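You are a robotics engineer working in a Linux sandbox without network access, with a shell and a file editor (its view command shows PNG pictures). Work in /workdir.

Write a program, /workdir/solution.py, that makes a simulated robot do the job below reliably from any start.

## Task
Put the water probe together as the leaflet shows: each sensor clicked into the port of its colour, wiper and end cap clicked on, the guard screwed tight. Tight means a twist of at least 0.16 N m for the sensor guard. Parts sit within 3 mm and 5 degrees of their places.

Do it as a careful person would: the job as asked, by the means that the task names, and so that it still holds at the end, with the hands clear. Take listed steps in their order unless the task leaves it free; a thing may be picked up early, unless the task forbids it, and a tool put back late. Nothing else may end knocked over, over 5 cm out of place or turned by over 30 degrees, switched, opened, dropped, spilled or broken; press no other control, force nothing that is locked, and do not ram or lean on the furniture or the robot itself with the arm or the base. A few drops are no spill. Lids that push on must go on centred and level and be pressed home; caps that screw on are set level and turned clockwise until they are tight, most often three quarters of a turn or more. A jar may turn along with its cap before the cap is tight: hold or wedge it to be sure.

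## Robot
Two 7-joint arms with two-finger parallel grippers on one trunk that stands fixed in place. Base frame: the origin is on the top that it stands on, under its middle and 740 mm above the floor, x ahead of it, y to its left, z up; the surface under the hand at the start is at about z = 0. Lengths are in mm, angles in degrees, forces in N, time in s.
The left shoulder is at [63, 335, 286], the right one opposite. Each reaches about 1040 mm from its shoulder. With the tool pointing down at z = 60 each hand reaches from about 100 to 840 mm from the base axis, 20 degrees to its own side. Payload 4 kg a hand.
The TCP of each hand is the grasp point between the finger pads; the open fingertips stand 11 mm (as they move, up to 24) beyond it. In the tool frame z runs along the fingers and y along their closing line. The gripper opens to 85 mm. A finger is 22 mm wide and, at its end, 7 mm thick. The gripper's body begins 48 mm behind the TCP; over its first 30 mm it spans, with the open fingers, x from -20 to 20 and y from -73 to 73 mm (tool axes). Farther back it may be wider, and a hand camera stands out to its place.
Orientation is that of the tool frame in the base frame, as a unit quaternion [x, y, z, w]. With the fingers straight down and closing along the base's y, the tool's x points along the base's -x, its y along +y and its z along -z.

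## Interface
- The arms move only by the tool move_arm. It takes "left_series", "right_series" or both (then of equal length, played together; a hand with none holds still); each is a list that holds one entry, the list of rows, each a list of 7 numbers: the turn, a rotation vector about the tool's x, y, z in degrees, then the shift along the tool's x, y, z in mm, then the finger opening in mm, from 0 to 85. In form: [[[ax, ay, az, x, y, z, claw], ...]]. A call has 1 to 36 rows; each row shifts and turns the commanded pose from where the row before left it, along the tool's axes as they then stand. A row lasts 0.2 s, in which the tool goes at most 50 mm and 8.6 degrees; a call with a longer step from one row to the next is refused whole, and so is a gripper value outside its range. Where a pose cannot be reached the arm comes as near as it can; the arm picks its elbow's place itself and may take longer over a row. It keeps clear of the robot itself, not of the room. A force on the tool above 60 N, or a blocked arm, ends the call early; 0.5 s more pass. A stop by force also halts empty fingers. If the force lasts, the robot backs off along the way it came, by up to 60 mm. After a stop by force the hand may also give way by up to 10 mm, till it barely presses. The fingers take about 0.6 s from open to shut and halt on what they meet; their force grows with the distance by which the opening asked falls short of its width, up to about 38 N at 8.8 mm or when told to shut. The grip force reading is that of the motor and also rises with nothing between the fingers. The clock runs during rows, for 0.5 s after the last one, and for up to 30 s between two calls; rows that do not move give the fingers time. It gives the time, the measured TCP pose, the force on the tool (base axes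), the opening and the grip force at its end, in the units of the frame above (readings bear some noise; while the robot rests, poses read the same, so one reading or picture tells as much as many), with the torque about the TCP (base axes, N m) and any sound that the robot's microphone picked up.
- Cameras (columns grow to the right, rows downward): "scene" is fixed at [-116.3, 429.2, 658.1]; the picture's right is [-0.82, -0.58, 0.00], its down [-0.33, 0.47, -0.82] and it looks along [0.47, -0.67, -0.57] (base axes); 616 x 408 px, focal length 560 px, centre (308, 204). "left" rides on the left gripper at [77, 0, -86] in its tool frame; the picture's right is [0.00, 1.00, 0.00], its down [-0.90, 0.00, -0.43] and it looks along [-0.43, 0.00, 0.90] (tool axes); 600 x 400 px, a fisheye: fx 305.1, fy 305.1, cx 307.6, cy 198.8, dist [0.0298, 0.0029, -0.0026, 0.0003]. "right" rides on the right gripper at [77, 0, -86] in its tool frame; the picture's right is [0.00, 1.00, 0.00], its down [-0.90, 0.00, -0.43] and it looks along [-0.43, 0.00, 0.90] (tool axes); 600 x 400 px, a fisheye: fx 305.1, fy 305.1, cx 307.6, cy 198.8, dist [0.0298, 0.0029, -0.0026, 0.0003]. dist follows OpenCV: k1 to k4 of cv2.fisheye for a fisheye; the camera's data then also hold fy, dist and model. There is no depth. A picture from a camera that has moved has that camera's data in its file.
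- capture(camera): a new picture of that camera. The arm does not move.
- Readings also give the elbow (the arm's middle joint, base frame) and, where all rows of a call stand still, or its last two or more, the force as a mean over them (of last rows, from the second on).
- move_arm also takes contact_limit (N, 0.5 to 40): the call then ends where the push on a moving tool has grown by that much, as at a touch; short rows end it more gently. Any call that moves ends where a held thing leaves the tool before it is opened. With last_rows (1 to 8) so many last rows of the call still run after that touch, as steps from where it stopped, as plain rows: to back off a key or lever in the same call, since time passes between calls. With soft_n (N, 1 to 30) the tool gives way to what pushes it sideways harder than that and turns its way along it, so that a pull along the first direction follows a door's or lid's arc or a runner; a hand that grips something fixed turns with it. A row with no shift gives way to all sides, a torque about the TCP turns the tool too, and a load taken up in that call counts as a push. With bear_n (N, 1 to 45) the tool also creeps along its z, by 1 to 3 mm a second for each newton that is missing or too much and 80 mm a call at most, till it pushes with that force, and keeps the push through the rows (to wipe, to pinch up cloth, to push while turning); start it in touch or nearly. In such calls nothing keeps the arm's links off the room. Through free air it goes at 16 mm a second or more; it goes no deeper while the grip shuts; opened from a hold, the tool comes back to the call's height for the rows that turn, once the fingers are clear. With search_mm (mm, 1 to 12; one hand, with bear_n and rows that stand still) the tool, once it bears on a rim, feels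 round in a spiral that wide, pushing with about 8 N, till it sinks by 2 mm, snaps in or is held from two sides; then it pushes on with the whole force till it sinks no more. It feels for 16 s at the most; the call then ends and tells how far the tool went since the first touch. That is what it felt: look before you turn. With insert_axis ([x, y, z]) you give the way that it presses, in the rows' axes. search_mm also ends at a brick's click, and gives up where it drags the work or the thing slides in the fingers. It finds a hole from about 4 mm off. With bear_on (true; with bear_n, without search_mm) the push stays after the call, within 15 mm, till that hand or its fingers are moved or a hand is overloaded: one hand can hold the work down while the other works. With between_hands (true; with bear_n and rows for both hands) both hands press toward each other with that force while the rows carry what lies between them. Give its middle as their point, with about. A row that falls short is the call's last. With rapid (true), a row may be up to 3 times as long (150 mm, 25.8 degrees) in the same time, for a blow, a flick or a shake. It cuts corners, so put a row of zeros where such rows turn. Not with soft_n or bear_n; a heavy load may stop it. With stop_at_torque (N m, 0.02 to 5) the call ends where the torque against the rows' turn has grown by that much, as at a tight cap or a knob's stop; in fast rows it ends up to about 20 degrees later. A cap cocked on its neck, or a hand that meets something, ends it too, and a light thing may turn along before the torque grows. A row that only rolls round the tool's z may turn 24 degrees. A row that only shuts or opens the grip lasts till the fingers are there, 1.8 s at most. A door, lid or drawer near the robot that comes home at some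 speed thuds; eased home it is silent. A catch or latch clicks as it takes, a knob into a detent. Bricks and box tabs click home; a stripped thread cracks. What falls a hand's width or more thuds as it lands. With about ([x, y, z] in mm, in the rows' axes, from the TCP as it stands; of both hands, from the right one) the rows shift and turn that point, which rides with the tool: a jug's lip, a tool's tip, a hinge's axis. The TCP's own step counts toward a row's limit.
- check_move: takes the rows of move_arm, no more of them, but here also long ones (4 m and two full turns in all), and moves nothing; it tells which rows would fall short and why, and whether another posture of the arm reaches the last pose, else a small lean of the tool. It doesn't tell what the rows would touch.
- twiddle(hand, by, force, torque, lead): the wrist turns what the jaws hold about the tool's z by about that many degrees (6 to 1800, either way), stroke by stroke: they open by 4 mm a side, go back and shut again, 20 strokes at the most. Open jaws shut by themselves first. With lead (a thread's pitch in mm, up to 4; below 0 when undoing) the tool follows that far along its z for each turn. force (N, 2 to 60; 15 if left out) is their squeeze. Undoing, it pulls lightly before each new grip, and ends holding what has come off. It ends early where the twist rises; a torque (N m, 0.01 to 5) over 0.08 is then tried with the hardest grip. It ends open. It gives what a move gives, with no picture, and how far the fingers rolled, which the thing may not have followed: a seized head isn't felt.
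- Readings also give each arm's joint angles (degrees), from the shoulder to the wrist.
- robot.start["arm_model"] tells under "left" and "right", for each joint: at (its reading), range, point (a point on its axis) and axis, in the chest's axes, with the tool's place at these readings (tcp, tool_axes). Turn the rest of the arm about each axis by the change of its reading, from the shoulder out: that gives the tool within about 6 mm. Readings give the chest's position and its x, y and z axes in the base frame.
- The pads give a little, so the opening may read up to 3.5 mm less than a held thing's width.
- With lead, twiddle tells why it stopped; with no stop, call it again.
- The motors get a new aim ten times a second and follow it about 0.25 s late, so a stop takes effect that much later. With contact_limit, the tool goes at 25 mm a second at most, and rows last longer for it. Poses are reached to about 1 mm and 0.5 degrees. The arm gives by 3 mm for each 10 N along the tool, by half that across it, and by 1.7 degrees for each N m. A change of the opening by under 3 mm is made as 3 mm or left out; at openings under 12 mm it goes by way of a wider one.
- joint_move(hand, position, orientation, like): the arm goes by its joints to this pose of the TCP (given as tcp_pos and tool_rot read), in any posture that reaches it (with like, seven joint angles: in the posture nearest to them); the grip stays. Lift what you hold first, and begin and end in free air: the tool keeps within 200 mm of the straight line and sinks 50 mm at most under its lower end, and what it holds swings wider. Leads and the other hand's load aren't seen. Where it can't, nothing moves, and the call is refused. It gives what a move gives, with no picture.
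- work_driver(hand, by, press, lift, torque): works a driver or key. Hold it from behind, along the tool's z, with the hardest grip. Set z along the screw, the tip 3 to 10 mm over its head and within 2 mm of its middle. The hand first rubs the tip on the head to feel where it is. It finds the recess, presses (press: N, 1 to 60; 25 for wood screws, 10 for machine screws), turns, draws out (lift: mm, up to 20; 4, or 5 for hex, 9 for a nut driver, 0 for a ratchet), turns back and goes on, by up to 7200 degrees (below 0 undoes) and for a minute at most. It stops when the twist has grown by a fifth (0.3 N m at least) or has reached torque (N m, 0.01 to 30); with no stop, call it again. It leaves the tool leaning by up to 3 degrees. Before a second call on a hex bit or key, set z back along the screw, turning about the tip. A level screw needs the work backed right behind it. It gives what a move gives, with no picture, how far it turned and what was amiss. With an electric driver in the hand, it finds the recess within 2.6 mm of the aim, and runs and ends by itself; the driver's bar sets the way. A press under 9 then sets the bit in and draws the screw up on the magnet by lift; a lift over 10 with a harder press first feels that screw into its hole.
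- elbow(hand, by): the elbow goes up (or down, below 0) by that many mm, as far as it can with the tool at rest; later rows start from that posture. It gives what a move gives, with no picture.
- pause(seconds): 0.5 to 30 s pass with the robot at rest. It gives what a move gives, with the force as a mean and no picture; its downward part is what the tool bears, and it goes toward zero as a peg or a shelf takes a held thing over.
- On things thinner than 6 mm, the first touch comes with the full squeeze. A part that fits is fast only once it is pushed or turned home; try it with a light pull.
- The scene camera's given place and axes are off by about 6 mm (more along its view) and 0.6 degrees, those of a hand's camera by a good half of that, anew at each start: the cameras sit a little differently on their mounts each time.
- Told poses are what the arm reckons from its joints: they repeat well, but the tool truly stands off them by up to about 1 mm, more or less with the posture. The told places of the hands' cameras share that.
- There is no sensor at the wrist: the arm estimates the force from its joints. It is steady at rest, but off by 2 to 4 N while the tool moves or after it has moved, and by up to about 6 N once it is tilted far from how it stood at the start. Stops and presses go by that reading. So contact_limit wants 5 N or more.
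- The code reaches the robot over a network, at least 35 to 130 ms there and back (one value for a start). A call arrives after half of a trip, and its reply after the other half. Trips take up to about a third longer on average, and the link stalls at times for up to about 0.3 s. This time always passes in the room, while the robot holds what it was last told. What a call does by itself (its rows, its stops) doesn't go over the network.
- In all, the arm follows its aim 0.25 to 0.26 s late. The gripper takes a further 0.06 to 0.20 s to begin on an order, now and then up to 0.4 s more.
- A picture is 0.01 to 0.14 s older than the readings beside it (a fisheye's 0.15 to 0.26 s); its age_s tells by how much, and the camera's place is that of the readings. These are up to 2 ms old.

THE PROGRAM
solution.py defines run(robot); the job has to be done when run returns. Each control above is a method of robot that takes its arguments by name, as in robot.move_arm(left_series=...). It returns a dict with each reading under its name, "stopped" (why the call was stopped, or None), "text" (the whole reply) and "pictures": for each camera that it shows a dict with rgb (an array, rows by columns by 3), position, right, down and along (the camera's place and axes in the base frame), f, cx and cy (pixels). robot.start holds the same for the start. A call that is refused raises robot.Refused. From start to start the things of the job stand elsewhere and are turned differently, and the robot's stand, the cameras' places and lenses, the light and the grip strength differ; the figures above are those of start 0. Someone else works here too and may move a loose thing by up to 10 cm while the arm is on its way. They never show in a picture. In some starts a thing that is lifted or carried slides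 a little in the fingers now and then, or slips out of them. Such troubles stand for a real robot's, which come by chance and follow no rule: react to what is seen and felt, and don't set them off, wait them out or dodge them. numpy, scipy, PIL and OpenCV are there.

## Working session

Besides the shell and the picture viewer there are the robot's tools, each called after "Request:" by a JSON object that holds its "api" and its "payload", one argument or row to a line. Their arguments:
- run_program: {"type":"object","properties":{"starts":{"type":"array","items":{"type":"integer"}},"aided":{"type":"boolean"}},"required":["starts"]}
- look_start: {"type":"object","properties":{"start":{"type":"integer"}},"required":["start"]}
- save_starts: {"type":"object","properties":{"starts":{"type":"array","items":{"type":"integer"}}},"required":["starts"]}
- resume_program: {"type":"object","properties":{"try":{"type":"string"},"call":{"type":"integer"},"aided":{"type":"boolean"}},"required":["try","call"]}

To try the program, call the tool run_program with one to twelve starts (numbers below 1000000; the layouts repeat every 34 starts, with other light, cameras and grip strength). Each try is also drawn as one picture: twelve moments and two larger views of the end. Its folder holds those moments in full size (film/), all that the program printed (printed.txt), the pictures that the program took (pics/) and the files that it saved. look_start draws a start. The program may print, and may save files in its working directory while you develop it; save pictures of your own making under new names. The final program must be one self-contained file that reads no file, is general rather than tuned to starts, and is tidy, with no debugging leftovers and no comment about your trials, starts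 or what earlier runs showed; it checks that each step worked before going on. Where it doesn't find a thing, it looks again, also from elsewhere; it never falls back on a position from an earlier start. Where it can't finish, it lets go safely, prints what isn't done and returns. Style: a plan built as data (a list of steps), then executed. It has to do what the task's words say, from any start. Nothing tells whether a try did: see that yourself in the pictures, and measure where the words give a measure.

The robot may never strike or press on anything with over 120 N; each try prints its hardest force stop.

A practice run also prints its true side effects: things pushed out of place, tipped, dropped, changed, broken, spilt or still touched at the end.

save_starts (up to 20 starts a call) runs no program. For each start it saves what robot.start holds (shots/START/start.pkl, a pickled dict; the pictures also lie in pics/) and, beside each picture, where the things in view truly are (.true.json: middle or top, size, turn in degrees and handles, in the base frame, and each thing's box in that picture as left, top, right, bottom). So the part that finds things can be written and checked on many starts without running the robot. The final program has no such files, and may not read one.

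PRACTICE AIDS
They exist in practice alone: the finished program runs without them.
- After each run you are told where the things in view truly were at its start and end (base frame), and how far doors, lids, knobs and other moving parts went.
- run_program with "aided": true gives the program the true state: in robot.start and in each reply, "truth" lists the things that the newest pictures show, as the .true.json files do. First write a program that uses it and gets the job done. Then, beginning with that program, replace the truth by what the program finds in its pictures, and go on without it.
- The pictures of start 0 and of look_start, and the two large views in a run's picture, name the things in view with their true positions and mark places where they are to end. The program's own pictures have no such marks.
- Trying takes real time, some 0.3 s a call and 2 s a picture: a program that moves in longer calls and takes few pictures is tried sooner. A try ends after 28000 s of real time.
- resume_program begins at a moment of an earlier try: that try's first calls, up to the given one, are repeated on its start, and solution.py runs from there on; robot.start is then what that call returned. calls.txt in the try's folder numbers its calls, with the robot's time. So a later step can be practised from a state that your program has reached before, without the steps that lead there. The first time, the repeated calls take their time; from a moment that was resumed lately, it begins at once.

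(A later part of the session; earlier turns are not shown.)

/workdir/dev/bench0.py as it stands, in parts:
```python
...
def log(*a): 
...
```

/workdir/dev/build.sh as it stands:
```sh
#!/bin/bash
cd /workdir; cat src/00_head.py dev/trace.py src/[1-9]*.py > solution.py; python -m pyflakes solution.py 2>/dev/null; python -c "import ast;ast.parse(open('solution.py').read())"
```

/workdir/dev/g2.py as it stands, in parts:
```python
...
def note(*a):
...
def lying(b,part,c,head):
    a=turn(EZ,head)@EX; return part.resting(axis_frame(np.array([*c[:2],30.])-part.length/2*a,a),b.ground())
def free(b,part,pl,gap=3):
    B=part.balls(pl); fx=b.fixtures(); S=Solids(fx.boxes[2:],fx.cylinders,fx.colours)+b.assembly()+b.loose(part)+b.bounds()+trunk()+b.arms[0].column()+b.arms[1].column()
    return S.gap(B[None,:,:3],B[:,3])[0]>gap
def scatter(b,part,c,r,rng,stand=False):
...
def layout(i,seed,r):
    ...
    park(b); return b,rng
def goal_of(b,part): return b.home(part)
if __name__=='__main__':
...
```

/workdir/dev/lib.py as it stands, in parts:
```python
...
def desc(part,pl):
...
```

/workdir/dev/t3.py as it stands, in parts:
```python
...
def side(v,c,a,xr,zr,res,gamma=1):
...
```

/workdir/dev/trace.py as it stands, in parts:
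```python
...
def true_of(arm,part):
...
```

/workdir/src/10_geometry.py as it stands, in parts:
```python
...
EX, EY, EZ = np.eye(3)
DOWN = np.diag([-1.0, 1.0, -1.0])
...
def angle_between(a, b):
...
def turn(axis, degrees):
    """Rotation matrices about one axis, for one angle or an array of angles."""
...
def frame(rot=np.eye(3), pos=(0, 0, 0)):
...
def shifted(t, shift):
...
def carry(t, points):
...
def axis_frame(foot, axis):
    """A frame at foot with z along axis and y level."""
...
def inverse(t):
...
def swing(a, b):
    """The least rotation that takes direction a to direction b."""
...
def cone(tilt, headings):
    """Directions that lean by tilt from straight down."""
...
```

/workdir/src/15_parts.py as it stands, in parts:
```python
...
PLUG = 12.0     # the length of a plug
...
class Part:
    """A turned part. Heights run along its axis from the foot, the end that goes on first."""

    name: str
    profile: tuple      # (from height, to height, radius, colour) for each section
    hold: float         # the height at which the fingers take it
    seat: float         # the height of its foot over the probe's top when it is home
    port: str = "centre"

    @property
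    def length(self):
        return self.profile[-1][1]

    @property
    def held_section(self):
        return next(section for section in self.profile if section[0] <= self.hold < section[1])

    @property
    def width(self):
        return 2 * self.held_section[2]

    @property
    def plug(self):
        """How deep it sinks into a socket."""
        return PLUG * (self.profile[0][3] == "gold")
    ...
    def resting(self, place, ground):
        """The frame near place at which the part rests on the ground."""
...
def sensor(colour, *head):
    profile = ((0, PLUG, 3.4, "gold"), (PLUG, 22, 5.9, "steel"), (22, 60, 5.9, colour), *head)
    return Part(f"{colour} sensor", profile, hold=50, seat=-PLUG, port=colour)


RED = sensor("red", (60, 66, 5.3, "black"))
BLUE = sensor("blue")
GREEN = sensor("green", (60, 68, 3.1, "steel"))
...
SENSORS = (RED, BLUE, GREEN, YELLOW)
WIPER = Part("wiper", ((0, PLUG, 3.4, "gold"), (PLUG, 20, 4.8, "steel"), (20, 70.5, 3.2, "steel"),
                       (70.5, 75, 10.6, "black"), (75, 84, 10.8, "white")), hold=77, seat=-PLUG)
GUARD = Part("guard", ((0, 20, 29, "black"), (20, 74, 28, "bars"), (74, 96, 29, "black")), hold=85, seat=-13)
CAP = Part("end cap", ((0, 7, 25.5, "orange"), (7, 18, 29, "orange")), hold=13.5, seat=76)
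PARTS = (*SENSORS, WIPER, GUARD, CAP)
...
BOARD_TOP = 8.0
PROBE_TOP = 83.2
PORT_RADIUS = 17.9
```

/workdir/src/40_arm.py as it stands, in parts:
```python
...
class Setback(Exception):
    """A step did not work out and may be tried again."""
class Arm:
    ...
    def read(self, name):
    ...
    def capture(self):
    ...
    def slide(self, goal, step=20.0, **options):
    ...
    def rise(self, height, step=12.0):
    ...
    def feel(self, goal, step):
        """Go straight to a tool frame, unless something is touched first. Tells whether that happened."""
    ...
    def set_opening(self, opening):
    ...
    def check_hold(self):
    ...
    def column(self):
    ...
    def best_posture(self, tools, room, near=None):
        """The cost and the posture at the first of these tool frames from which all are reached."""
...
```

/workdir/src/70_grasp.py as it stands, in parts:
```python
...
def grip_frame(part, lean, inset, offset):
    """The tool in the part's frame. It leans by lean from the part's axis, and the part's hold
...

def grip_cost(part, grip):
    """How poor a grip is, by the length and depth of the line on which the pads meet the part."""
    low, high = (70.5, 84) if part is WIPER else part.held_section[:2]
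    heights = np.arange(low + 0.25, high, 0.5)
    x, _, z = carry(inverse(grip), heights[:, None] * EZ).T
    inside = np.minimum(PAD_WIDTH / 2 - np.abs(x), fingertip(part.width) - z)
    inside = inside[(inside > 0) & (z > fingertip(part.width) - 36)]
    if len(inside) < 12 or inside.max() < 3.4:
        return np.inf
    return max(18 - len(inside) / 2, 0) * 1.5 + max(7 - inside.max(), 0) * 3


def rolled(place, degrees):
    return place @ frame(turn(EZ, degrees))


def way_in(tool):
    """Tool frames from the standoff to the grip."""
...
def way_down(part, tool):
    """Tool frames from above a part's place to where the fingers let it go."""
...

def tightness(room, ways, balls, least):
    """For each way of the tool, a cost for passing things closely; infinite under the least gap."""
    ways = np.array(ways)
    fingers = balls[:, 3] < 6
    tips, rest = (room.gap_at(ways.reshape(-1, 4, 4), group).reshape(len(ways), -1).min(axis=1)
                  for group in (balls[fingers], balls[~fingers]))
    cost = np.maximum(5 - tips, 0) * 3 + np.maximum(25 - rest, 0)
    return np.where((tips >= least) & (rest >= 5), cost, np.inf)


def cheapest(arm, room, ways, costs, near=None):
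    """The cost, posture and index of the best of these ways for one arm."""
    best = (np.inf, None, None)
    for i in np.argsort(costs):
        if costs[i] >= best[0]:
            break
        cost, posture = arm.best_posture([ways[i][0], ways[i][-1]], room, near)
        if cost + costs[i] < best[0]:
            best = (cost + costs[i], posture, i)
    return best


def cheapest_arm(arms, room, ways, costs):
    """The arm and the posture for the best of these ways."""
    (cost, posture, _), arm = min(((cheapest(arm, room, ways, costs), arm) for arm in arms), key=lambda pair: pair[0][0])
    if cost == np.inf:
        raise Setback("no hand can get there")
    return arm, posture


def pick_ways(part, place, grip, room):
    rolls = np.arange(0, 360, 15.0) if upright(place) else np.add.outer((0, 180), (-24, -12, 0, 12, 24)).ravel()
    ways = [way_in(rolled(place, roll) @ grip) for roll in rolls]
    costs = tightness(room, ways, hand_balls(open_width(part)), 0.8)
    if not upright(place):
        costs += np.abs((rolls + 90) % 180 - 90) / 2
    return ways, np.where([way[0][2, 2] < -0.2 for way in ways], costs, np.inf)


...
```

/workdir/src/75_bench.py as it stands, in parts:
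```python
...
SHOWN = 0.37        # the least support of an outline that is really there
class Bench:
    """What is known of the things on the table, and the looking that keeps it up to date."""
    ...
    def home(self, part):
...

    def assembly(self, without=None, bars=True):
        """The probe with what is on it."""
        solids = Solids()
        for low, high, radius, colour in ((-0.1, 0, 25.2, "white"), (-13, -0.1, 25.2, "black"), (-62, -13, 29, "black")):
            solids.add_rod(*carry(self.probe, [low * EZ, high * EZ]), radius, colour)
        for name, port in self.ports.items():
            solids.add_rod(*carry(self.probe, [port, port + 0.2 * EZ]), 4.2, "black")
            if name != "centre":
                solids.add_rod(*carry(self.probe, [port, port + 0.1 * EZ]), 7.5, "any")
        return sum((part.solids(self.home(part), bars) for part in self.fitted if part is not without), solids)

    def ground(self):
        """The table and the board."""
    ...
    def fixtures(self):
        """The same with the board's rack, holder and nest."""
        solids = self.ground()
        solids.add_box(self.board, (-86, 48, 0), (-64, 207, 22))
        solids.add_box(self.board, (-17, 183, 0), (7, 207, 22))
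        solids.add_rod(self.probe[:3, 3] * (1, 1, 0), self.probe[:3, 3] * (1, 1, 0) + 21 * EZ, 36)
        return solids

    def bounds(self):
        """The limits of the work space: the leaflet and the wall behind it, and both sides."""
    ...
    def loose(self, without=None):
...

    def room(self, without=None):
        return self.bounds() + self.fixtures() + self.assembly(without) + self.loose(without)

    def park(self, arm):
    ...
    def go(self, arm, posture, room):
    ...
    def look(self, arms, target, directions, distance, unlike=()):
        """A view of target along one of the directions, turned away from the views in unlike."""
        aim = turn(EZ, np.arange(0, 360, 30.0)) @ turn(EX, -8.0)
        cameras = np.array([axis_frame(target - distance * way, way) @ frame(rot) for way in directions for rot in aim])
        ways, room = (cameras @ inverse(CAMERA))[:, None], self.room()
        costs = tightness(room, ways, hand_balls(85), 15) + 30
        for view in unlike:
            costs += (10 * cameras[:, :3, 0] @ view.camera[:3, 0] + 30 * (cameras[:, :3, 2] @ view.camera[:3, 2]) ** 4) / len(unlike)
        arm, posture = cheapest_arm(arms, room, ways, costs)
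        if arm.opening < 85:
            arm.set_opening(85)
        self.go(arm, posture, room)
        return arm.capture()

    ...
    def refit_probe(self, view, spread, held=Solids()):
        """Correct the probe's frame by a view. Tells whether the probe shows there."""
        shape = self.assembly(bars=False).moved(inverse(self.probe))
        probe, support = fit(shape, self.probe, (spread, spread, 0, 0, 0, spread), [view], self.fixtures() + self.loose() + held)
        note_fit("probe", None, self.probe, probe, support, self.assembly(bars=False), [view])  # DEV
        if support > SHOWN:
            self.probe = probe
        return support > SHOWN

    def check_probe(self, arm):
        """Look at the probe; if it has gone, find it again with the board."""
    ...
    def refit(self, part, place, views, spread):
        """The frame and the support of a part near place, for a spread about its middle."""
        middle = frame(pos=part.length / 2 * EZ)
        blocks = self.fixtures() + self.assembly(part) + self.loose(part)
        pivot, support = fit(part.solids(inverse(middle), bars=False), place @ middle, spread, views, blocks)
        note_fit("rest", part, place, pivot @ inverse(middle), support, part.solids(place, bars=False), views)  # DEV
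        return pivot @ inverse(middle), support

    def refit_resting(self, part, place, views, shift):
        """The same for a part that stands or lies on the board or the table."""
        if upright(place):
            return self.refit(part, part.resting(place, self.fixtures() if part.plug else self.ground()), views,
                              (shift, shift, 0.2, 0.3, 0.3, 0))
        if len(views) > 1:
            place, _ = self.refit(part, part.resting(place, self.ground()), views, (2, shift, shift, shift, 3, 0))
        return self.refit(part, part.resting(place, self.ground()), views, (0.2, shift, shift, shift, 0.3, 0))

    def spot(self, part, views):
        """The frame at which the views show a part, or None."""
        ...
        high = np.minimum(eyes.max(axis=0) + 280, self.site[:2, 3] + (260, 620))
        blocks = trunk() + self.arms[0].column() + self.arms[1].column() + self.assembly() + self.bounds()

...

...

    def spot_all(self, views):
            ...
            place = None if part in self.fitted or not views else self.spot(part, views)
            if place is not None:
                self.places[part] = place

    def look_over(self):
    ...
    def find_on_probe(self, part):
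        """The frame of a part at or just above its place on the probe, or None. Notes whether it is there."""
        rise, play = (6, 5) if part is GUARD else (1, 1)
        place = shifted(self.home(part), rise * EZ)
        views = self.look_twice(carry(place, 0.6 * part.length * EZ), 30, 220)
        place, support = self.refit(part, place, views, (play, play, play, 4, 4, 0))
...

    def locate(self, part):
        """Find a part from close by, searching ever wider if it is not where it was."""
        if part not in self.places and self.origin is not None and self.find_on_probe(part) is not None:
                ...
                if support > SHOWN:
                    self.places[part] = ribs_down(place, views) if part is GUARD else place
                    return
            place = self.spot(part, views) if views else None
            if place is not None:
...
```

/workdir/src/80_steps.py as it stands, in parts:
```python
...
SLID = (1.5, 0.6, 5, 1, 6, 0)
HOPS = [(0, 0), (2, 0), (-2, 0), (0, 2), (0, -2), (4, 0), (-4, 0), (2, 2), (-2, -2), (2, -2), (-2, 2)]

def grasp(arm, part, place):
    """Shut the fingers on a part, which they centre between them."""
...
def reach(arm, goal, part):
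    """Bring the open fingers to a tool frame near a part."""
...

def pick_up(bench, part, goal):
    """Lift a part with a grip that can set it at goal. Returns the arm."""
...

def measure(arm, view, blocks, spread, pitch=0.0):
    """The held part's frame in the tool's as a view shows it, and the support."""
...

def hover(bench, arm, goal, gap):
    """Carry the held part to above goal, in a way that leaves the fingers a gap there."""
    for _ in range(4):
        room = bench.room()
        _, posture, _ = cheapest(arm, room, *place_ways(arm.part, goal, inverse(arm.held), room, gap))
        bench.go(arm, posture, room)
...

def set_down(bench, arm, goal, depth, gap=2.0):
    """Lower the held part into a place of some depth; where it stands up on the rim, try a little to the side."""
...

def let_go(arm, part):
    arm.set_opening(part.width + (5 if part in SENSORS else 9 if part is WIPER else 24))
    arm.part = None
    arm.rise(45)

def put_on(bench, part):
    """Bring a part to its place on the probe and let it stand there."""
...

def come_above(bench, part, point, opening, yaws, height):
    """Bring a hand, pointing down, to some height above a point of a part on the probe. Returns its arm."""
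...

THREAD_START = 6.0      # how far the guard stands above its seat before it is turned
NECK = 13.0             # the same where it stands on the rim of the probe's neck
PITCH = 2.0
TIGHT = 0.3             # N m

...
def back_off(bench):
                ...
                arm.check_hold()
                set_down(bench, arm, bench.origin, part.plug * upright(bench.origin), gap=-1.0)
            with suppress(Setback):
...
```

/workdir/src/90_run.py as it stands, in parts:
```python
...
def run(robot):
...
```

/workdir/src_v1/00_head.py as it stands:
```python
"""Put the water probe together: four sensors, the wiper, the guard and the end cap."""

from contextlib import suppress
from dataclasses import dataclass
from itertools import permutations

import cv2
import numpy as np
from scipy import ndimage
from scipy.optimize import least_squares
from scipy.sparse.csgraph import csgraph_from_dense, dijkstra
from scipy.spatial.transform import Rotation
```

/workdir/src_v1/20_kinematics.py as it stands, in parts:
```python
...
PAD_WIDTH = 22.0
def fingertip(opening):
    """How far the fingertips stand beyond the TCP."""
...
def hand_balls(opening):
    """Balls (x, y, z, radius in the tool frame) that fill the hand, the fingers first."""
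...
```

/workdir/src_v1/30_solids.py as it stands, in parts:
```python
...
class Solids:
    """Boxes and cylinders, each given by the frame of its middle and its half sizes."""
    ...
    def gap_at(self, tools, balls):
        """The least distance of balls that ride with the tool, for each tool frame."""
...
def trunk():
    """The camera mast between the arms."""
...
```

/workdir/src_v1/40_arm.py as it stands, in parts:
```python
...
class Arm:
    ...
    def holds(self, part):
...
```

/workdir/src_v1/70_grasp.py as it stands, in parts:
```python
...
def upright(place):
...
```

View /workdir/pics/a.png

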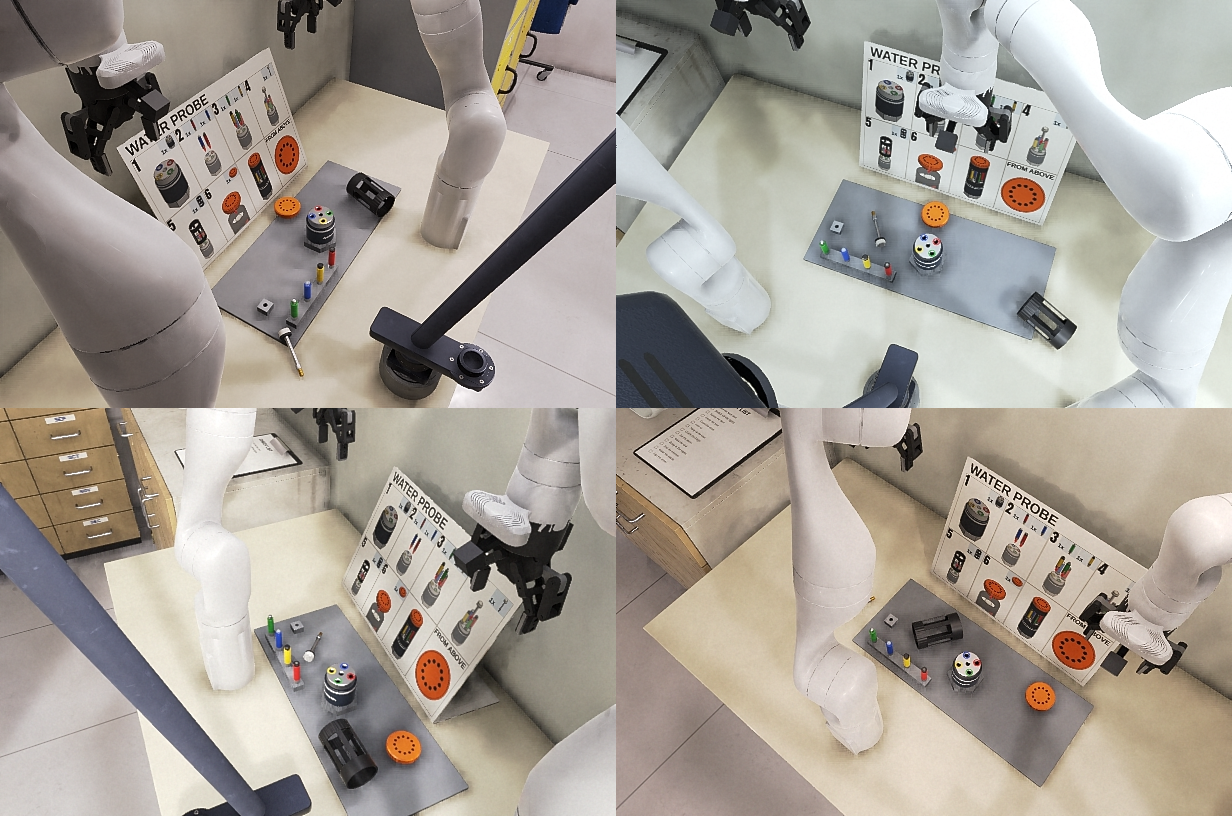

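```bash
cd /workdir; pkill -f g2.py; python - <<'E'
import re
def sub(p,*pairs):
    s=open(p).read()
    for a,b in pairs:
        assert a in s,(p,a)
        s=s.replace(a,b)
    open(p,'w').write(s)
sub('src/00_head.py',("import dataclass","import dataclass, field, replace"))
sub('src/15_parts.py',
('''    profile: tuple      # (from height, to height, radius, colour) for each section
    hold: float         # the height at which the fingers take it
    seat: float         # the height of its foot over the probe's top when it is home
    port: str = "centre"
''','''    profile: tuple      # (from height, to height, radius, colour) for each section
    seat: float         # the height of its foot over the probe's top when it is home
    holds: tuple = field(compare=False)     # the heights at which the fingers may take it, the best first
    port: str = "centre"
'''),
('''    @property
    def held_section(self):
        return next(section for section in self.profile if section[0] <= self.hold < section[1])

    @property
    def width(self):
        return 2 * self.held_section[2]
''','''    @property
    def hold(self):
        return self.holds[0]

    @property
    def width(self):
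        return 2 * next(radius for _, high, radius, _ in self.profile if high > self.hold)
'''),
("profile, hold=50, seat=-PLUG, port=colour","profile, seat=-PLUG, holds=(50, 36, 22), port=colour"),
("hold=77, seat=-PLUG","seat=-PLUG, holds=(77, 56, 36)"),
("hold=85, seat=-13","seat=-13, holds=(85, 10)"),
("hold=13.5, seat=76","seat=76, holds=(13.5,)"))
s=open('src/70_grasp.py').read()
a=s.index("def grip_cost"); b=s.index("def rolled")
s=s[:a]+'''def grip_cost(part, grip):
    """How poor a grip is, by the length and depth of the line on which the pads meet the part."""
    heights = np.hstack([np.arange(low + 0.25, high, 0.5) for low, high, radius, _ in part.profile
                         if abs(radius - part.width / 2) < 0.5])
    x, _, z = carry(inverse(grip), heights[:, None] * EZ).T
    inside = np.minimum(PAD_WIDTH / 2 - np.abs(x), fingertip(part.width) - z)
    inside = inside[(inside > 0) & (z > fingertip(part.width) - 36)]
    if len(inside) < 12 or inside.max() < 3.4:
        return np.inf
    return max(18 - len(inside) / 2, 0) * 1.5 + max(7 - inside.max(), 0) * 3


'''+s[b:]
a=s.index("def pick_ways")
s=s[:a]+'''def pick_ways(part, place, grip, opening, room):
    rolls = np.arange(0, 360, 10.0) if upright(place) else np.add.outer((0, 180), (-36, -24, -12, 0, 12, 24, 36)).ravel()
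    ways = [way_in(rolled(place, roll) @ grip) for roll in rolls]
    costs = tightness(room, ways, hand_balls(opening), 0.8)
    if not upright(place):
        costs += np.abs((rolls + 90) % 180 - 90) / 2
    return ways, np.where([way[0][2, 2] < -0.2 for way in ways], costs, np.inf)


def place_ways(part, goal, grip, room, gap):
    ways = [way_down(part, rolled(goal, roll) @ grip) for roll in np.arange(0, 360, 15.0)]
    return ways, tightness(room, ways, hand_balls(part.width + 5), gap)


def lean_cost(place, lean):
    """A grip is better the less it leans, and with the camera on the side of the part's foot."""
    if upright(place):
        return abs(lean) / 2 + (lean > 0) * lean / 2
    return abs(abs(lean) - 45) / 3 + (lean > 0) * 25


@dataclass
class Grip:
    cost: float = np.inf
    part: Part = None       # with the chosen hold as its first
    opening: float = None
    arm: Arm = None
    way: list = None


def choose_grip(arms, part, place, goal, room):
    """The best grip that also sets the part at goal, or None. Other holds and less open fingers are a second choice."""
    best = Grip()
    for penalty, slack in ((0, 14 if part.width < 30 else 24), (25, 8)):
        for index, hold in enumerate(part.holds):
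            taken = replace(part, holds=(hold,))
            if best.cost > 110:
                best = better_grip(best, arms, Grip(penalty + 25 * bool(index), taken, taken.width + slack), place, goal, room)
    note("grip cost", best.cost)  # DEV
    return best if best.arm else None


def better_grip(best, arms, draft, place, goal, room):
    """The best of all grips with the hold and the opening of a draft, if it is better than best."""
    part, gap = draft.part, 2.0 if upright(goal) else 0.5
    leans = (0, 12, 24, 36, 48) if upright(place) else (30, 40, 50, 60, 70, 80, 90, 100)
    for lean in sorted({side * lean for lean in leans for side in (1, -1)}, key=lambda lean: lean_cost(place, lean)):
        grips = [grip_frame(part, lean, inset, offset) for inset in (4, 6, 10, 15) for offset in (0, -4, 4, -7, 7)]
        options = []
        for grip in sorted(grips, key=lambda grip: grip_cost(part, grip)):
            cost = draft.cost + lean_cost(place, lean) + grip_cost(part, grip)
            if cost >= min([best.cost - 15] + [option[0] for option in options]):
                break
            picks = pick_ways(part, place, grip, draft.opening, room)
            if np.isfinite(picks[1]).any():
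                places = place_ways(part, goal, grip, room, gap)
                typical = sum(np.sort(costs)[len(costs) // 12] for costs in (picks[1], places[1]))
                options.append((cost + min(typical, picks[1].min() + places[1].min() + 20), cost, picks, places))
        for _, cost, picks, places in sorted(options, key=lambda option: option[0])[:2]:
            for arm in arms:
                pick_cost, posture, index = cheapest(arm, room, *picks)
                if cost + pick_cost < best.cost:
                    total = cost + pick_cost + cheapest(arm, room, *places, near=posture)[0]
                    if total < best.cost:
                        best = replace(draft, cost=total, arm=arm, way=picks[0][index])
    return best


'''
open('src/70_grasp.py','w').write(s)

sub('src/75_bench.py',
('''        """The same with the board's rack, holder and nest."""
        solids = self.ground()
''','''        """The board's rack, holder and nest."""
        solids = Solids()
'''),
('''    def room(self, without=None):
        return self.bounds() + self.fixtures() + self.assembly(without) + self.loose(without)
''','''    def things(self, without=None):
        """All that stands on the ground."""
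        return self.bounds() + self.fixtures() + self.assembly(without) + self.loose(without)

    def room(self, without=None):
        return self.ground() + self.things(without)

    def robot_base(self):
        return trunk() + self.arms[0].column() + self.arms[1].column()
'''),
("[view], self.fixtures() + self.loose() + held)","[view], self.fixtures() + self.loose() + held)"),
("blocks = self.fixtures() + self.assembly(part) + self.loose(part)","blocks = self.ground() + self.fixtures() + self.assembly(part) + self.loose(part)"),
('''            return self.refit(part, part.resting(place, self.fixtures() if part.plug else self.ground()), views,
                              (shift, shift, 0.2, 0.3, 0.3, 0))''','''            ground = self.ground() + (self.fixtures() if part.plug else Solids())
            return self.refit(part, part.resting(place, ground), views, (shift, shift, 0.2, 0.3, 0.3, 0))'''),
("blocks = trunk() + self.arms[0].column() + self.arms[1].column() + self.assembly() + self.bounds()","blocks = self.robot_base() + self.assembly() + self.bounds()"))

s=open('src/80_steps.py').read()
a=s.index("def pick_up"); b=s.index("def measure")
s=s[:a]+'''def pick_up(bench, grip):
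    """Lift a part with a chosen grip."""
    arm, part = grip.arm, grip.part
    place = bench.places[part]
    tool = inverse(place) @ grip.way[-1]
    note("grip", arm.side, part.hold, grip.opening, "lean", angle_between(-tool[:3, 2], EZ), tool[2, 0], carry(inverse(tool), part.hold * EZ))  # DEV
    bench.check_probe(arm)
    arm.set_opening(grip.opening)
    bench.go(arm, arm.best_posture([grip.way[0], grip.way[-1]], bench.room(part))[1], bench.room())
    for distance, shift in ((22, 2.0), (0, 1.0)):
        place, support = bench.refit_resting(part, place, [arm.capture()], shift)
        if support < SHOWN - 0.04:
            raise Setback(f"the {part.name} is no longer where it was")
        reach(arm, place @ tool @ frame(pos=-distance * EZ), part)
    grasp(arm, part, place)
    bench.origin, bench.state["clicked"] = bench.places.pop(part), False
    arm.rise(45)
    arm.check_hold()


'''+s[b:]
a=s.index("def put_on"); b=s.index("def come_above")
s=s[:a]+'''def free_places(bench, part):
    """Frames at which a part could be set down, at the spots with the most room round them."""
    spots = carry(bench.board, [(x, y, 40) for x in (-40, 0) for y in (-360, -310, -170, -130, 130, 170, 310, 360)])
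    room = np.minimum((bench.things(part) + bench.robot_base()).gap(spots[:, None], 0), 110)
    for spot in spots[np.argsort(np.linalg.norm(spots - bench.places[part][:3, 3], axis=1) / 12 - room)[:3]]:
        axes = [EZ] if part == CAP else turn(EZ, np.array([90.0, 270, 135, 225, 45, 315])) @ EX
        for axis in axes:
            yield part.resting(axis_frame(spot - part.length / 2 * axis, axis), bench.ground())


def plan_move(bench, part):
    """A grip and a goal for setting a part down where it is easy to take, or None."""
    place, room = bench.places[part], bench.room(part)
    if not choose_grip(bench.arms, part, place, place, room):
        return None
    for goal in free_places(bench, part):
        later = choose_grip(bench.arms, part, goal, bench.home(part), room)
        grip = later and later.cost < 150 and choose_grip(bench.arms, part, place, goal, room)
        if grip:
            return grip, goal
    return None


def plan_drag(bench, part):
    """The arm, its posture and the tool's way for drawing a part by its top towards more room."""
    place, room = bench.places[part], bench.room(part)
    balls, things = part.balls(place), bench.things(part) + bench.robot_base()
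    if (balls[:, 2] - balls[:, 3]).max() < BOARD_TOP - 1:
        things.boxes.append(bench.ground().boxes[1])
    tops = [carry(place, part.length * EZ)] if upright(place) else [
        carry(place, hold * EZ) + replace(part, holds=(hold,)).width / 2 * EZ for hold in part.holds]
    rots = [swing(-EZ, way) @ turn(EZ, yaw) @ DOWN for way in (-EZ, *cone(25, range(0, 360, 60))) for yaw in range(0, 360, 30)]
    ways, costs = [], []
    for shift in DRAG * turn(EZ, np.arange(0, 360, 30.0)) @ EX:
        gaps = np.array([things.gap(balls[:, None, :3] + share * shift, balls[:, 3:]) for share in (0, 0.25, 0.5, 1)])
        if gaps.min() > min(gaps[0].min(), 0) - 1:
            above = things.gap((tops[0] + shift + 90 * EZ)[None, None], 0)[0]
            for top in tops:
                tools = [frame(rot, top - (fingertip(0) + 12 * np.hypot(*rot[:2, 2])) * rot[:, 2]) for rot in rots]
                ways += [[shifted(tool, move) for move in (30 * EZ, 0, shift / 2, shift)] for tool in tools]
                costs += [60 * np.hypot(*rot[:2, 2]) - 4 * np.minimum(gaps[1:], 30).mean() - min(above, 110) for rot in rots]
    if not ways:
        raise Setback(f"the {part.name} is shut in")
    costs = np.array(costs) - min(costs) + tightness(room, ways, hand_balls(0), 0.8)
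    arm, posture, index = cheapest_arm(bench.arms, room, ways, costs)
    return arm, posture, ways[index]


def drag(bench, part):
    arm, posture, way = plan_drag(bench, part)
    arm.set_opening(0)
    bench.go(arm, posture, bench.room())
    arm.feel(shifted(way[1], -6 * EZ), 2.5)
    note("drag", arm.tool[2, 3] - way[1][2, 3], way[-1][:3, 3] - way[1][:3, 3], true_of(arm, part))  # DEV
    arm.slide(shifted(arm.tool, way[-1][:3, 3] - way[1][:3, 3] - EZ), 4, contact_limit=14)
    arm.rise(50)
    note("dragged", true_of(arm, part))  # DEV


def make_way(bench, part):
    """Move a part that cannot be put on from where it is, or else a part close by, to where there is room."""
    balls = part.balls(bench.places[part])
    gaps = {other: other.solids(place).gap(balls[None, :, :3], balls[:, 3])[0] for other, place in bench.places.items()
            if not (other.plug and upright(place))}
    for other in sorted((other for other in gaps if gaps[other] < (20 if part in gaps else 70)), key=gaps.get):
        if other != part:
            bench.locate(other)
        move = plan_move(bench, other)
        if move:
            grip, goal = move
            note("moving aside", other.name, goal[:3, 3], goal[:3, 2])  # DEV
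            pick_up(bench, grip)
            set_down(bench, grip.arm, goal, 0)
            bench.places[other] = goal
            let_go(grip.arm)
            return
    if part not in gaps:
        raise Setback(f"there is no way to grip the {part.name}")
    drag(bench, part)


def put_on(bench, part):
    """Bring a part to its place on the probe and let it stand there."""
    for _ in range(5):
        if part in bench.fitted or bench.locate(part) is None:
            return
        grip = choose_grip(bench.arms, part, bench.places[part], stand(bench, part), bench.room(part))
        if grip:
            pick_up(bench, grip)
            set_down(bench, grip.arm, stand(bench, part), {GUARD: 72, CAP: 7}.get(part, PLUG))
            bench.fitted.append(part)
            let_go(grip.arm)
            return
        make_way(bench, part)
    raise Setback(f"there is no way to grip the {part.name}")


'''+s[b:]
s=s.replace("stand(bench, part)","bench.stand(part)").replace("goal, bench.home(part), room)","goal, bench.stand(part), room)")
open('src/80_steps.py','w').write(s)
sub('src/80_steps.py',
("def hover(bench, arm, goal, gap):","def hover(bench, arm, goal):"),
("above goal, in a way that leaves the fingers a gap there.","above goal."),
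("room, gap))","room, -1.0))"),
("def set_down(bench, arm, goal, depth, gap=2.0):","def set_down(bench, arm, goal, depth):"),
("hover(bench, arm, goal, gap)","hover(bench, arm, goal)"),
(", gap=-1.0)",")"),
('''def let_go(arm, part):
    arm.set_opening(part.width + (5 if part in SENSORS else 9 if part is WIPER else 24))
''','''def let_go(arm):
    arm.set_opening(arm.part.width + {WIPER: 9, GUARD: 24, CAP: 24}.get(arm.part, 5))
'''),
("let_go(arm, part)","let_go(arm)"),
("arm, posture = cheapest_arm","arm, posture, _ = cheapest_arm"),
('''THREAD_START = 6.0      # how far the guard stands above its seat before it is turned
NECK = 13.0             # the same where it stands on the rim of the probe's neck
PITCH = 2.0
''',''),
("HOPS = [","DRAG = 35.0\nHOPS = ["))
sub('src/15_parts.py',("PORT_RADIUS = 17.9\n",'''PORT_RADIUS = 17.9
THREAD_START = 6.0      # how far the guard stands above its seat before it is turned
NECK = 13.0             # the same where it stands on the rim of the probe's neck
PITCH = 2.0
'''))
sub('src/70_grasp.py',('''    """The arm and the posture for the best of these ways."""
    (cost, posture, _), arm =''','''    """The arm, the posture and the index of the best of these ways."""
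    (cost, posture, index), arm ='''),("return arm, posture\n","return arm, posture, index\n"))
sub('src/75_bench.py',("arm, posture = cheapest_arm","arm, posture, _ = cheapest_arm"),
('''    def assembly(self''','''    def stand(self, part):
        """Where a part is let go on the probe."""
        return shifted(self.home(part), THREAD_START * (part == GUARD) * EZ)

    def assembly(self'''),
('''        rise, play = (6, 5) if part is GUARD else (1, 1)
        place = shifted(self.home(part), rise * EZ)
''','''        place, play = self.stand(part), 5 if part == GUARD else 1
'''),
('''        """Find a part from close by, searching ever wider if it is not where it was."""''','''        """The frame of a loose part from close by, searching ever wider if it is not where it was.
        None if the part turns out to be on the probe."""'''),
("is not None:\n            return\n        for spots","is not None:\n            return None\n        for spots"),
("else place\n                    return\n","else place\n                    return self.places[part]\n"))
import glob
for p in glob.glob('src/*.py'):
    s=open(p).read()
    s=re.sub(r'\b(part|other) is not (GUARD|CAP|WIPER|without|part)\b',r'\1 != \2',s)
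    s=re.sub(r'\b(part|other) is (GUARD|CAP|WIPER|without|part)\b',r'\1 == \2',s)
    open(p,'w').write(s)
E
bash dev/build.sh
python - <<'E'
s=open('/workdir/dev/g2.py').read()
s=s[:s.index("def goal_of")]+'''def solve(b,part):
    out=''
    for _ in range(5):
        g=choose_grip(b.arms,part,b.places[part],b.stand(part),b.room(part))
        if g: return out+f'{g.arm.side[0]}{g.cost:.0f}'+('' if g.part.hold==part.hold else f'h{g.part.hold}')+('n' if g.opening-g.part.width<10 else '')
        try: ACT.clear(); make_way(b,part); out+=ACT[0]+'>'
        except Setback as e: return out+f'FAIL({e})'
    return out+'FAIL'
ACT=[]
def pick_up(b,g): ACT.append('mv'+g.part.name[:3])
def set_down(*a): pass
def let_go(*a): pass
def drag(b,part):
    arm,q,way=plan_drag(b,part); d=(way[-1]-way[1])[:3,3]; pl=b.places[part]; ACT.append('drag')
    if not upright(pl): ax=pl[:3,2]; al=ax*(ax@d); d=al+(d-al)*0.4
    b.places[part]=part.resting(shifted(pl,d),b.ground())
Bench.locate=lambda b,p:b.places[p]
if __name__=='__main__':
  mode=sys.argv[1]
  for seed in range(int(sys.argv[2]),int(sys.argv[3])):
    b,rng=layout(seed%34,seed,100 if mode=='far' else 5); out=[]; t0=time.process_time()
    for part in PARTS:
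        if mode=='drop':
            if part not in SENSORS: break
            b.places[part]=scatter(b,part,b.probe[:3,3]+(0,60,0),130,rng)
        d=desc(part,b.places[part]); r=solve(b,part) if mode=='drop' or part not in SENSORS or seed%3==0 else ''
        out.append(part.name[:3]+' '+r+(f'[{d.split("foot")[0]}{d.split("head")[1]}]' if 'FAIL' in r else ''))
        del b.places[part]; b.fitted.append(part)
    print(mode,seed,b.probe[:2,3],f'{time.process_time()-t0:.0f}s',*out,flush=True)
'''
s=s.replace("def free(b,part,pl,gap=3):","def free(b,part,pl,gap=0.5):").replace("fx=b.fixtures(); S=Solids(fx.boxes[2:],fx.cylinders,fx.colours)+b.assembly()+b.loose(part)+b.bounds()+trunk()+b.arms[0].column()+b.arms[1].column()","S=b.things(part)+b.robot_base()")
open('/workdir/dev/g2.py','w').write(s)
E
export OMP_NUM_THREADS=1 OPENBLAS_NUM_THREADS=1
(timeout 560 python dev/g2.py near 0 34 > /tmp/a.txt 2>&1 & timeout 560 python dev/g2.py drop 0 17 > /tmp/b.txt 2>&1; wait); grep -E ">|FAIL|h[0-9]|[0-9]n|Error|line" /tmp/a.txt | cut -c1-200; wc -l /tmp/a.txt; cut -c1-250 /tmp/b.txt
```

```text
near 0 [ 272. -170.] 41s red l16 blu r35 gre r27 yel r31 wip mvwip>l86 gua r40 end l37
near 2 [222. 180.] 12s red  blu  gre  yel  wip l84 gua r88h10 end r25
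near 3 [ 272. -170.] 18s red l16 blu r36 gre r27 yel r32 wip l61 gua r34 end r83n
near 11 [ 272. -170.] 33s red  blu  gre  yel  wip mvwip>l84 gua r39 end r40
near 12 [ 272. -170.] 24s red l16 blu r39 gre l29 yel l33 wip l78 gua l90h10 end l49
near 19 [272.  30.] 71s red  blu  gre  yel  wip mvend>drag>mvwip>l61 gua l57 end l48
near 24 [ 272. -170.] 48s red l16 blu r35 gre r27 yel r31 wip mvwip>l86 gua l174h10 end r32
near 25 [272.  30.] 7s red  blu  gre  yel  wip r82 gua r38 end r80n
near 29 [ 272. -170.] 12s red  blu  gre  yel  wip r104 gua l53 end drag>l46
near 30 [ 272. -170.] 32s red l16 blu r36 gre r27 yel r32 wip mvwip>l75 gua r55 end l37
32 /tmp/a.txt
drop 0 [ 272. -170.] 88s red drag>mvred>l121 blu drag>l83 gre l94 yel r106
drop 1 [272. 230.] 437s red drag>r88 blu mvblu>l76 gre drag>drag>drag>drag>r183h22 yel drag>drag>mvyel>l126
```

```bash
cd /workdir; python - <<'E'
s=open('src/70_grasp.py').read()
a=s.index("def tightness"); b=s.index("def cheapest(")
s=s[:a]+'''def tightness(room, ways, balls, least):
    """For each way of the tool, a cost for passing things closely; infinite under the least gap of the fingertips."""
    ways, costs, tips = np.array(ways), np.zeros(len(ways)), balls[:, 3] < 6
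    for group, frames, needed, wanted, weight in ((balls[tips], slice(-1, None), least, 0, 0),
                                                  (balls[~tips], slice(None), 5, 25, 1),
                                                  (balls[tips], slice(None), least, 5, 3)):
        live = np.isfinite(costs)
        if live.any():
            gaps = room.gap_at(ways[live, frames].reshape(-1, 4, 4), group).reshape(live.sum(), -1).min(axis=1)
            costs[live] += np.where(gaps >= needed, weight * np.maximum(wanted - gaps, 0), np.inf)
    return costs


'''+s[b:]
open('src/70_grasp.py','w').write(s)
E
cat > dev/g4.py <<'E'
exec(open('dev/g2.py').read().split("if __name__")[0])
import cProfile,pstats
b,rng=layout(1,1,5); b.fitted=[RED,BLUE]; del b.places[RED],b.places[BLUE]
b.places[GREEN]=lying(b,GREEN,(179.5,228.9),93.6)
d0=drag
def drag(b,p):
    d0(b,p); print(desc(p,b.places[p]))
cProfile.run('print(solve(b,GREEN))','/tmp/p'); pstats.Stats('/tmp/p').sort_stats('cumtime').print_stats(14)
E
OMP_NUM_THREADS=1 OPENBLAS_NUM_THREADS=1 python dev/g4.py | cut -c1-140 | grep -v '^$'
```

```text
c[168.  212.6   5.9] foot[170.1 178.6   5.9] tilt90.0 head93.6
drag>r184n
Thu Dec 31 19:35:30 2026    /tmp/p
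         10566746 function calls (10566740 primitive calls) in 16.115 seconds
   Ordered by: cumulative time
   List reduced from 245 to 14 due to restriction <14>
   ncalls  tottime  percall  cumtime  percall filename:lineno(function)
        1    0.000    0.000   16.115   16.115 {built-in method builtins.exec}
        1    0.000    0.000   16.115   16.115 <string>:1(<module>)
        1    0.000    0.000   16.115   16.115 <string>:28(solve)
        3    0.001    0.000   13.540    4.513 /workdir/src/70_grasp.py:107(choose_grip)
       18    0.142    0.008   13.538    0.752 /workdir/src/70_grasp.py:119(better_grip)
     5760    0.254    0.000   11.627    0.002 /workdir/src/70_grasp.py:77(pick_ways)
     7035    5.732    0.001    7.693    0.001 /workdir/src/30_solids.py:26(gap)
     5809    0.223    0.000    7.379    0.001 /workdir/src/70_grasp.py:44(tightness)
     6320    0.131    0.000    7.122    0.001 /workdir/src/30_solids.py:40(gap_at)
        1    0.000    0.000    6.651    6.651 /workdir/src/80_steps.py:196(make_way)
        1    0.000    0.000    4.089    4.089 /workdir/src/80_steps.py:147(plan_move)
       89    0.004    0.000    2.664    0.030 /workdir/src/70_grasp.py:57(cheapest)
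      918    0.043    0.000    2.659    0.003 /workdir/src/40_arm.py:130(best_posture)
        1    0.000    0.000    2.560    2.560 /workdir/dev/g4.py:6(drag)
```

```bash
cd /workdir; bash dev/build.sh; export OMP_NUM_THREADS=1 OPENBLAS_NUM_THREADS=1
nohup sh -c 'python dev/g2.py drop 0 17; python dev/g2.py far 0 34' > /tmp/g2.txt 2>&1 &
cat > dev/sum.sh <<'E'
#!/bin/bash
# brief per-run digest
for r in "$@"; do echo "== $r"; grep -h -E "lowered|SLID|stands|searched|SETBACK|moving aside|drag|TRUE.*twiddled|held thing left" $r/log.txt | grep -v -E "lowered \(0, 0\) (-?[0-3]\.|[5-7]\..*, 1[23][0-9].0\])" | cut -c3-150 | sed 's/foot off//; s/\[cpu.*//'; done
E
chmod +x dev/sum.sh
```

```text
(no output)
```

Request:
{"api": "run_program", "payload": {
  "starts": [5,6,12,29,3,19],
  "aided": true
}}

```text
start 5: the program ran to its end; ended at 802 s after 378 calls; force stops 0; side effects: none; picture: runs/029_start5/film.png
truly, at the start (base frame, mm): blue sensor middle [212.0, 380.0, 40.0], turned -90.0 degrees; red sensor middle [212.0, 290.0, 43.0], turned -90.0 degrees; yellow sensor middle [212.0, 335.0, 44.0], turned -90.0 degrees; green sensor middle [212.0, 425.0, 44.0], turned -90.0 degrees; wiper middle [305.0, 291.0, 16.0], turned 102.0 degrees; sensor guard middle [212.0, 88.0, 37.0], turned 121.0 degrees; end cap middle [358.0, 61.0, 17.0], turned 125.0 degrees; water probe leaflet middle [500.0, 180.0, 143.0], turned -92.0 degrees; probe body middle [272.0, 230.0, 46.0], turned -90.0 degrees; grey work board middle [287.0, 230.0, 11.0], turned -90.0 degrees
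truly, at the end (base frame, mm): blue sensor middle [292.0, 239.0, 101.0], turned -28.0 degrees; red sensor middle [287.0, 215.0, 104.0], turned -103.0 degrees; green sensor middle [262.0, 220.0, 105.0], turned -89.0 degrees; wiper middle [277.0, 230.0, 113.0], turned -167.0 degrees; sensor guard middle [277.0, 230.0, 118.0], turned 56.0 degrees; end cap middle [277.0, 230.0, 168.0], turned 93.0 degrees
Done: find the probe and its parts.
Done: click in the red sensor.
Done: click in the blue sensor.
Done: click in the green sensor.
Done: click in the yellow sensor.
Done: click in the wiper.
Done: screw the guard tight.
Done: click on the end cap.
Done: take the hands clear.
The probe is put together.

start 6: the program ran to its end; ended at 680 s after 329 calls; force stops 0; side effects: none; picture: runs/029_start6/film.png
truly, at the start (base frame, mm): blue sensor middle [212.0, 180.0, 40.0], turned -90.0 degrees; red sensor middle [212.0, 90.0, 43.0], turned -90.0 degrees; yellow sensor middle [212.0, 135.0, 44.0], turned -90.0 degrees; green sensor middle [212.0, 225.0, 44.0], turned -90.0 degrees; wiper middle [310.0, 158.0, 16.0], turned 109.0 degrees; sensor guard middle [206.0, -54.0, 37.0], turned 171.0 degrees; end cap middle [365.0, 74.0, 17.0], turned 110.0 degrees; water probe leaflet middle [498.0, 54.0, 143.0], turned -90.0 degrees; probe body middle [272.0, 30.0, 46.0], turned -90.0 degrees; grey work board middle [287.0, 30.0, 11.0], turned -90.0 degrees
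truly, at the end (base frame, mm): blue sensor middle [285.0, 43.0, 101.0], turned -105.0 degrees; red sensor middle [285.0, 18.0, 104.0], turned -105.0 degrees; yellow sensor middle [260.0, 42.0, 105.0], turned -105.0 degrees; green sensor middle [260.0, 17.0, 105.0], turned -179.0 degrees; wiper middle [272.0, 30.0, 113.0], turned 64.0 degrees; sensor guard middle [272.0, 30.0, 118.0], turned -42.0 degrees; end cap middle [272.0, 30.0, 168.0], turned 116.0 degrees
Done: find the probe and its parts.
Done: click in the red sensor.
Done: click in the blue sensor.
Done: click in the green sensor.
Done: click in the yellow sensor.
Done: click in the wiper.
Done: screw the guard tight.
Done: click on the end cap.
Done: take the hands clear.
The probe is put together.

start 12: the program ran to its end; ended at 705 s after 399 calls; force stops 0; side effects: none; picture: runs/029_start12/film.png
truly, at the start (base frame, mm): blue sensor middle [212.0, -20.0, 40.0], turned -90.0 degrees; red sensor middle [212.0, -110.0, 43.0], turned -90.0 degrees; yellow sensor middle [212.0, -65.0, 44.0], turned -90.0 degrees; green sensor middle [212.0, 25.0, 44.0], turned -90.0 degrees; wiper middle [244.0, 68.0, 12.0], turned 44.0 degrees; sensor guard middle [207.0, -334.0, 37.0], turned 180.0 degrees; end cap middle [359.0, -207.0, 17.0], turned 160.0 degrees; water probe leaflet middle [499.0, -188.0, 143.0], turned -90.0 degrees; probe body middle [272.0, -170.0, 46.0], turned -90.0 degrees; grey work board middle [287.0, -170.0, 11.0], turned -90.0 degrees
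truly, at the end (base frame, mm): blue sensor middle [285.0, -157.0, 101.0], turned -76.0 degrees; red sensor middle [285.0, -182.0, 104.0], turned -90.0 degrees; yellow sensor middle [260.0, -157.0, 105.0], turned -150.0 degrees; green sensor middle [260.0, -182.0, 105.0], turned -90.0 degrees; wiper middle [272.0, -170.0, 113.0], turned 72.0 degrees; sensor guard middle [272.0, -163.0, 128.0], turned 149.0 degrees; end cap middle [359.0, -207.0, 17.0], turned 160.0 degrees; probe body middle [272.0, -170.0, 46.0], turned -91.0 degrees; grey work board middle [287.0, -170.0, 11.0], turned -90.0 degrees; water probe leaflet middle [499.0, -188.0, 143.0], turned -90.0 degrees
Done: find the probe and its parts.
Done: click in the red sensor.
Done: click in the blue sensor.
Done: click in the green sensor.
Done: click in the yellow sensor.
Done: click in the wiper.
Setback, trying to screw the guard tight: the left arm finds no free way.
Setback, trying to screw the guard tight: the probe was not where it had been.
Setback, trying to screw the guard tight: the probe was not where it had been.
Setback, trying to screw the guard tight: the probe was not where it had been.
Setback, trying to screw the guard tight: the probe was not where it had been.
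Setback, trying to screw the guard tight: the probe was not where it had been.
Not done: screw the guard tight; click on the end cap; take the hands clear.

start 29: the program ran to its end; ended at 1479 s after 664 calls; force stops 0; side effects: none; picture: runs/029_start29/film.png
truly, at the start (base frame, mm): blue sensor middle [212.0, -20.0, 40.0], turned -90.0 degrees; red sensor middle [212.0, -110.0, 43.0], turned -90.0 degrees; yellow sensor middle [212.0, -65.0, 44.0], turned -90.0 degrees; green sensor middle [212.0, 25.0, 44.0], turned -90.0 degrees; wiper middle [199.0, 88.0, 8.0], turned -136.0 degrees; sensor guard middle [223.0, -303.0, 37.0], turned -172.0 degrees; end cap middle [363.0, -183.0, 17.0], turned 11.0 degrees; water probe leaflet middle [490.0, -182.0, 143.0], turned -90.0 degrees; probe body middle [272.0, -170.0, 46.0], turned -90.0 degrees; grey work board middle [287.0, -170.0, 11.0], turned -90.0 degrees
truly, at the end (base frame, mm): blue sensor middle [284.0, -157.0, 101.0], turned -81.0 degrees; red sensor middle [284.0, -182.0, 104.0], turned -90.0 degrees; yellow sensor middle [259.0, -157.0, 105.0], turned -151.0 degrees; green sensor middle [259.0, -182.0, 105.0], turned -90.0 degrees; wiper middle [272.0, -170.0, 113.0], turned -118.0 degrees; sensor guard middle [266.0, -377.0, 56.0], turned -93.0 degrees; end cap middle [363.0, -183.0, 17.0], turned 11.0 degrees; probe body middle [272.0, -170.0, 46.0], turned -91.0 degrees; water probe leaflet middle [490.0, -182.0, 143.0], turned -90.0 degrees; grey work board middle [287.0, -170.0, 11.0], turned -90.0 degrees
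Done: find the probe and its parts.
Done: click in the red sensor.
Done: click in the blue sensor.
Done: click in the green sensor.
Done: click in the yellow sensor.
Setback, trying to click in the wiper: the right arm was stopped: stopped (right hand): the held thing left the tool; the commanded pose is now the measured one.
Done: click in the wiper.
Setback, trying to screw the guard tight: joint_move was refused: it found no way there; nothing moved.
Setback, trying to screw the guard tight: joint_move was refused: it found no way there; nothing moved.
Setback, trying to screw the guard tight: the guard is nowhere to be seen.
Setback, trying to screw the guard tight: there is no way to grip the guard.
Setback, trying to screw the guard tight: there is no way to grip the guard.
Setback, trying to screw the guard tight: there is no way to grip the guard.
Not done: screw the guard tight; click on the end cap; take the hands clear.

start 3: the program ran to its end; ended at 727 s after 350 calls; force stops 0; side effects: none; picture: runs/029_start3/film.png
truly, at the start (base frame, mm): blue sensor middle [212.0, -20.0, 40.0], turned -90.0 degrees; red sensor middle [212.0, -110.0, 43.0], turned -90.0 degrees; yellow sensor middle [212.0, -65.0, 44.0], turned -90.0 degrees; green sensor middle [212.0, 25.0, 44.0], turned -90.0 degrees; wiper middle [182.0, 79.0, 12.0], turned 143.0 degrees; sensor guard middle [230.0, -321.0, 37.0], turned 151.0 degrees; end cap middle [376.0, -205.0, 17.0], turned -86.0 degrees; water probe leaflet middle [499.0, -164.0, 143.0], turned -91.0 degrees; probe body middle [272.0, -170.0, 46.0], turned -90.0 degrees; grey work board middle [287.0, -170.0, 11.0], turned -90.0 degrees
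truly, at the end (base frame, mm): blue sensor middle [281.0, -159.0, 101.0], turned -81.0 degrees; red sensor middle [279.0, -184.0, 104.0], turned -96.0 degrees; yellow sensor middle [256.0, -157.0, 105.0], turned 23.0 degrees; green sensor middle [254.0, -182.0, 105.0], turned -127.0 degrees; wiper middle [267.0, -170.0, 113.0], turned 112.0 degrees; sensor guard middle [267.0, -170.0, 118.0], turned -98.0 degrees; end cap middle [267.0, -170.0, 168.0], turned -19.0 degrees
Done: find the probe and its parts.
Done: click in the red sensor.
Done: click in the blue sensor.
Done: click in the green sensor.
Done: click in the yellow sensor.
Done: click in the wiper.
Done: screw the guard tight.
Done: click on the end cap.
Done: take the hands clear.
The probe is put together.

start 19: the program ran to its end; ended at 715 s after 334 calls; force stops 0; side effects: none; picture: runs/029_start19/film.png
truly, at the start (base frame, mm): blue sensor middle [212.0, 180.0, 40.0], turned -90.0 degrees; red sensor middle [212.0, 90.0, 43.0], turned -90.0 degrees; yellow sensor middle [212.0, 135.0, 44.0], turned -90.0 degrees; green sensor middle [212.0, 225.0, 44.0], turned -90.0 degrees; wiper middle [284.0, 89.0, 16.0], turned 133.0 degrees; sensor guard middle [205.0, -145.0, 37.0], turned 173.0 degrees; end cap middle [349.0, 67.0, 17.0], turned -92.0 degrees; water probe leaflet middle [488.0, 14.0, 143.0], turned -91.0 degrees; probe body middle [272.0, 30.0, 46.0], turned -90.0 degrees; grey work board middle [287.0, 30.0, 11.0], turned -90.0 degrees
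truly, at the end (base frame, mm): blue sensor middle [284.0, 44.0, 101.0], turned -106.0 degrees; red sensor middle [284.0, 19.0, 104.0], turned -107.0 degrees; green sensor middle [259.0, 19.0, 105.0], turned 179.0 degrees; wiper middle [272.0, 32.0, 113.0], turned 145.0 degrees; sensor guard middle [272.0, 32.0, 118.0], turned 67.0 degrees; end cap middle [272.0, 32.0, 168.0], turned -78.0 degrees
Done: find the probe and its parts.
Done: click in the red sensor.
Done: click in the blue sensor.
Done: click in the green sensor.
Done: click in the yellow sensor.
Done: click in the wiper.
Done: screw the guard tight.
Done: click on the end cap.
Done: take the hands clear.
The probe is put together.
```

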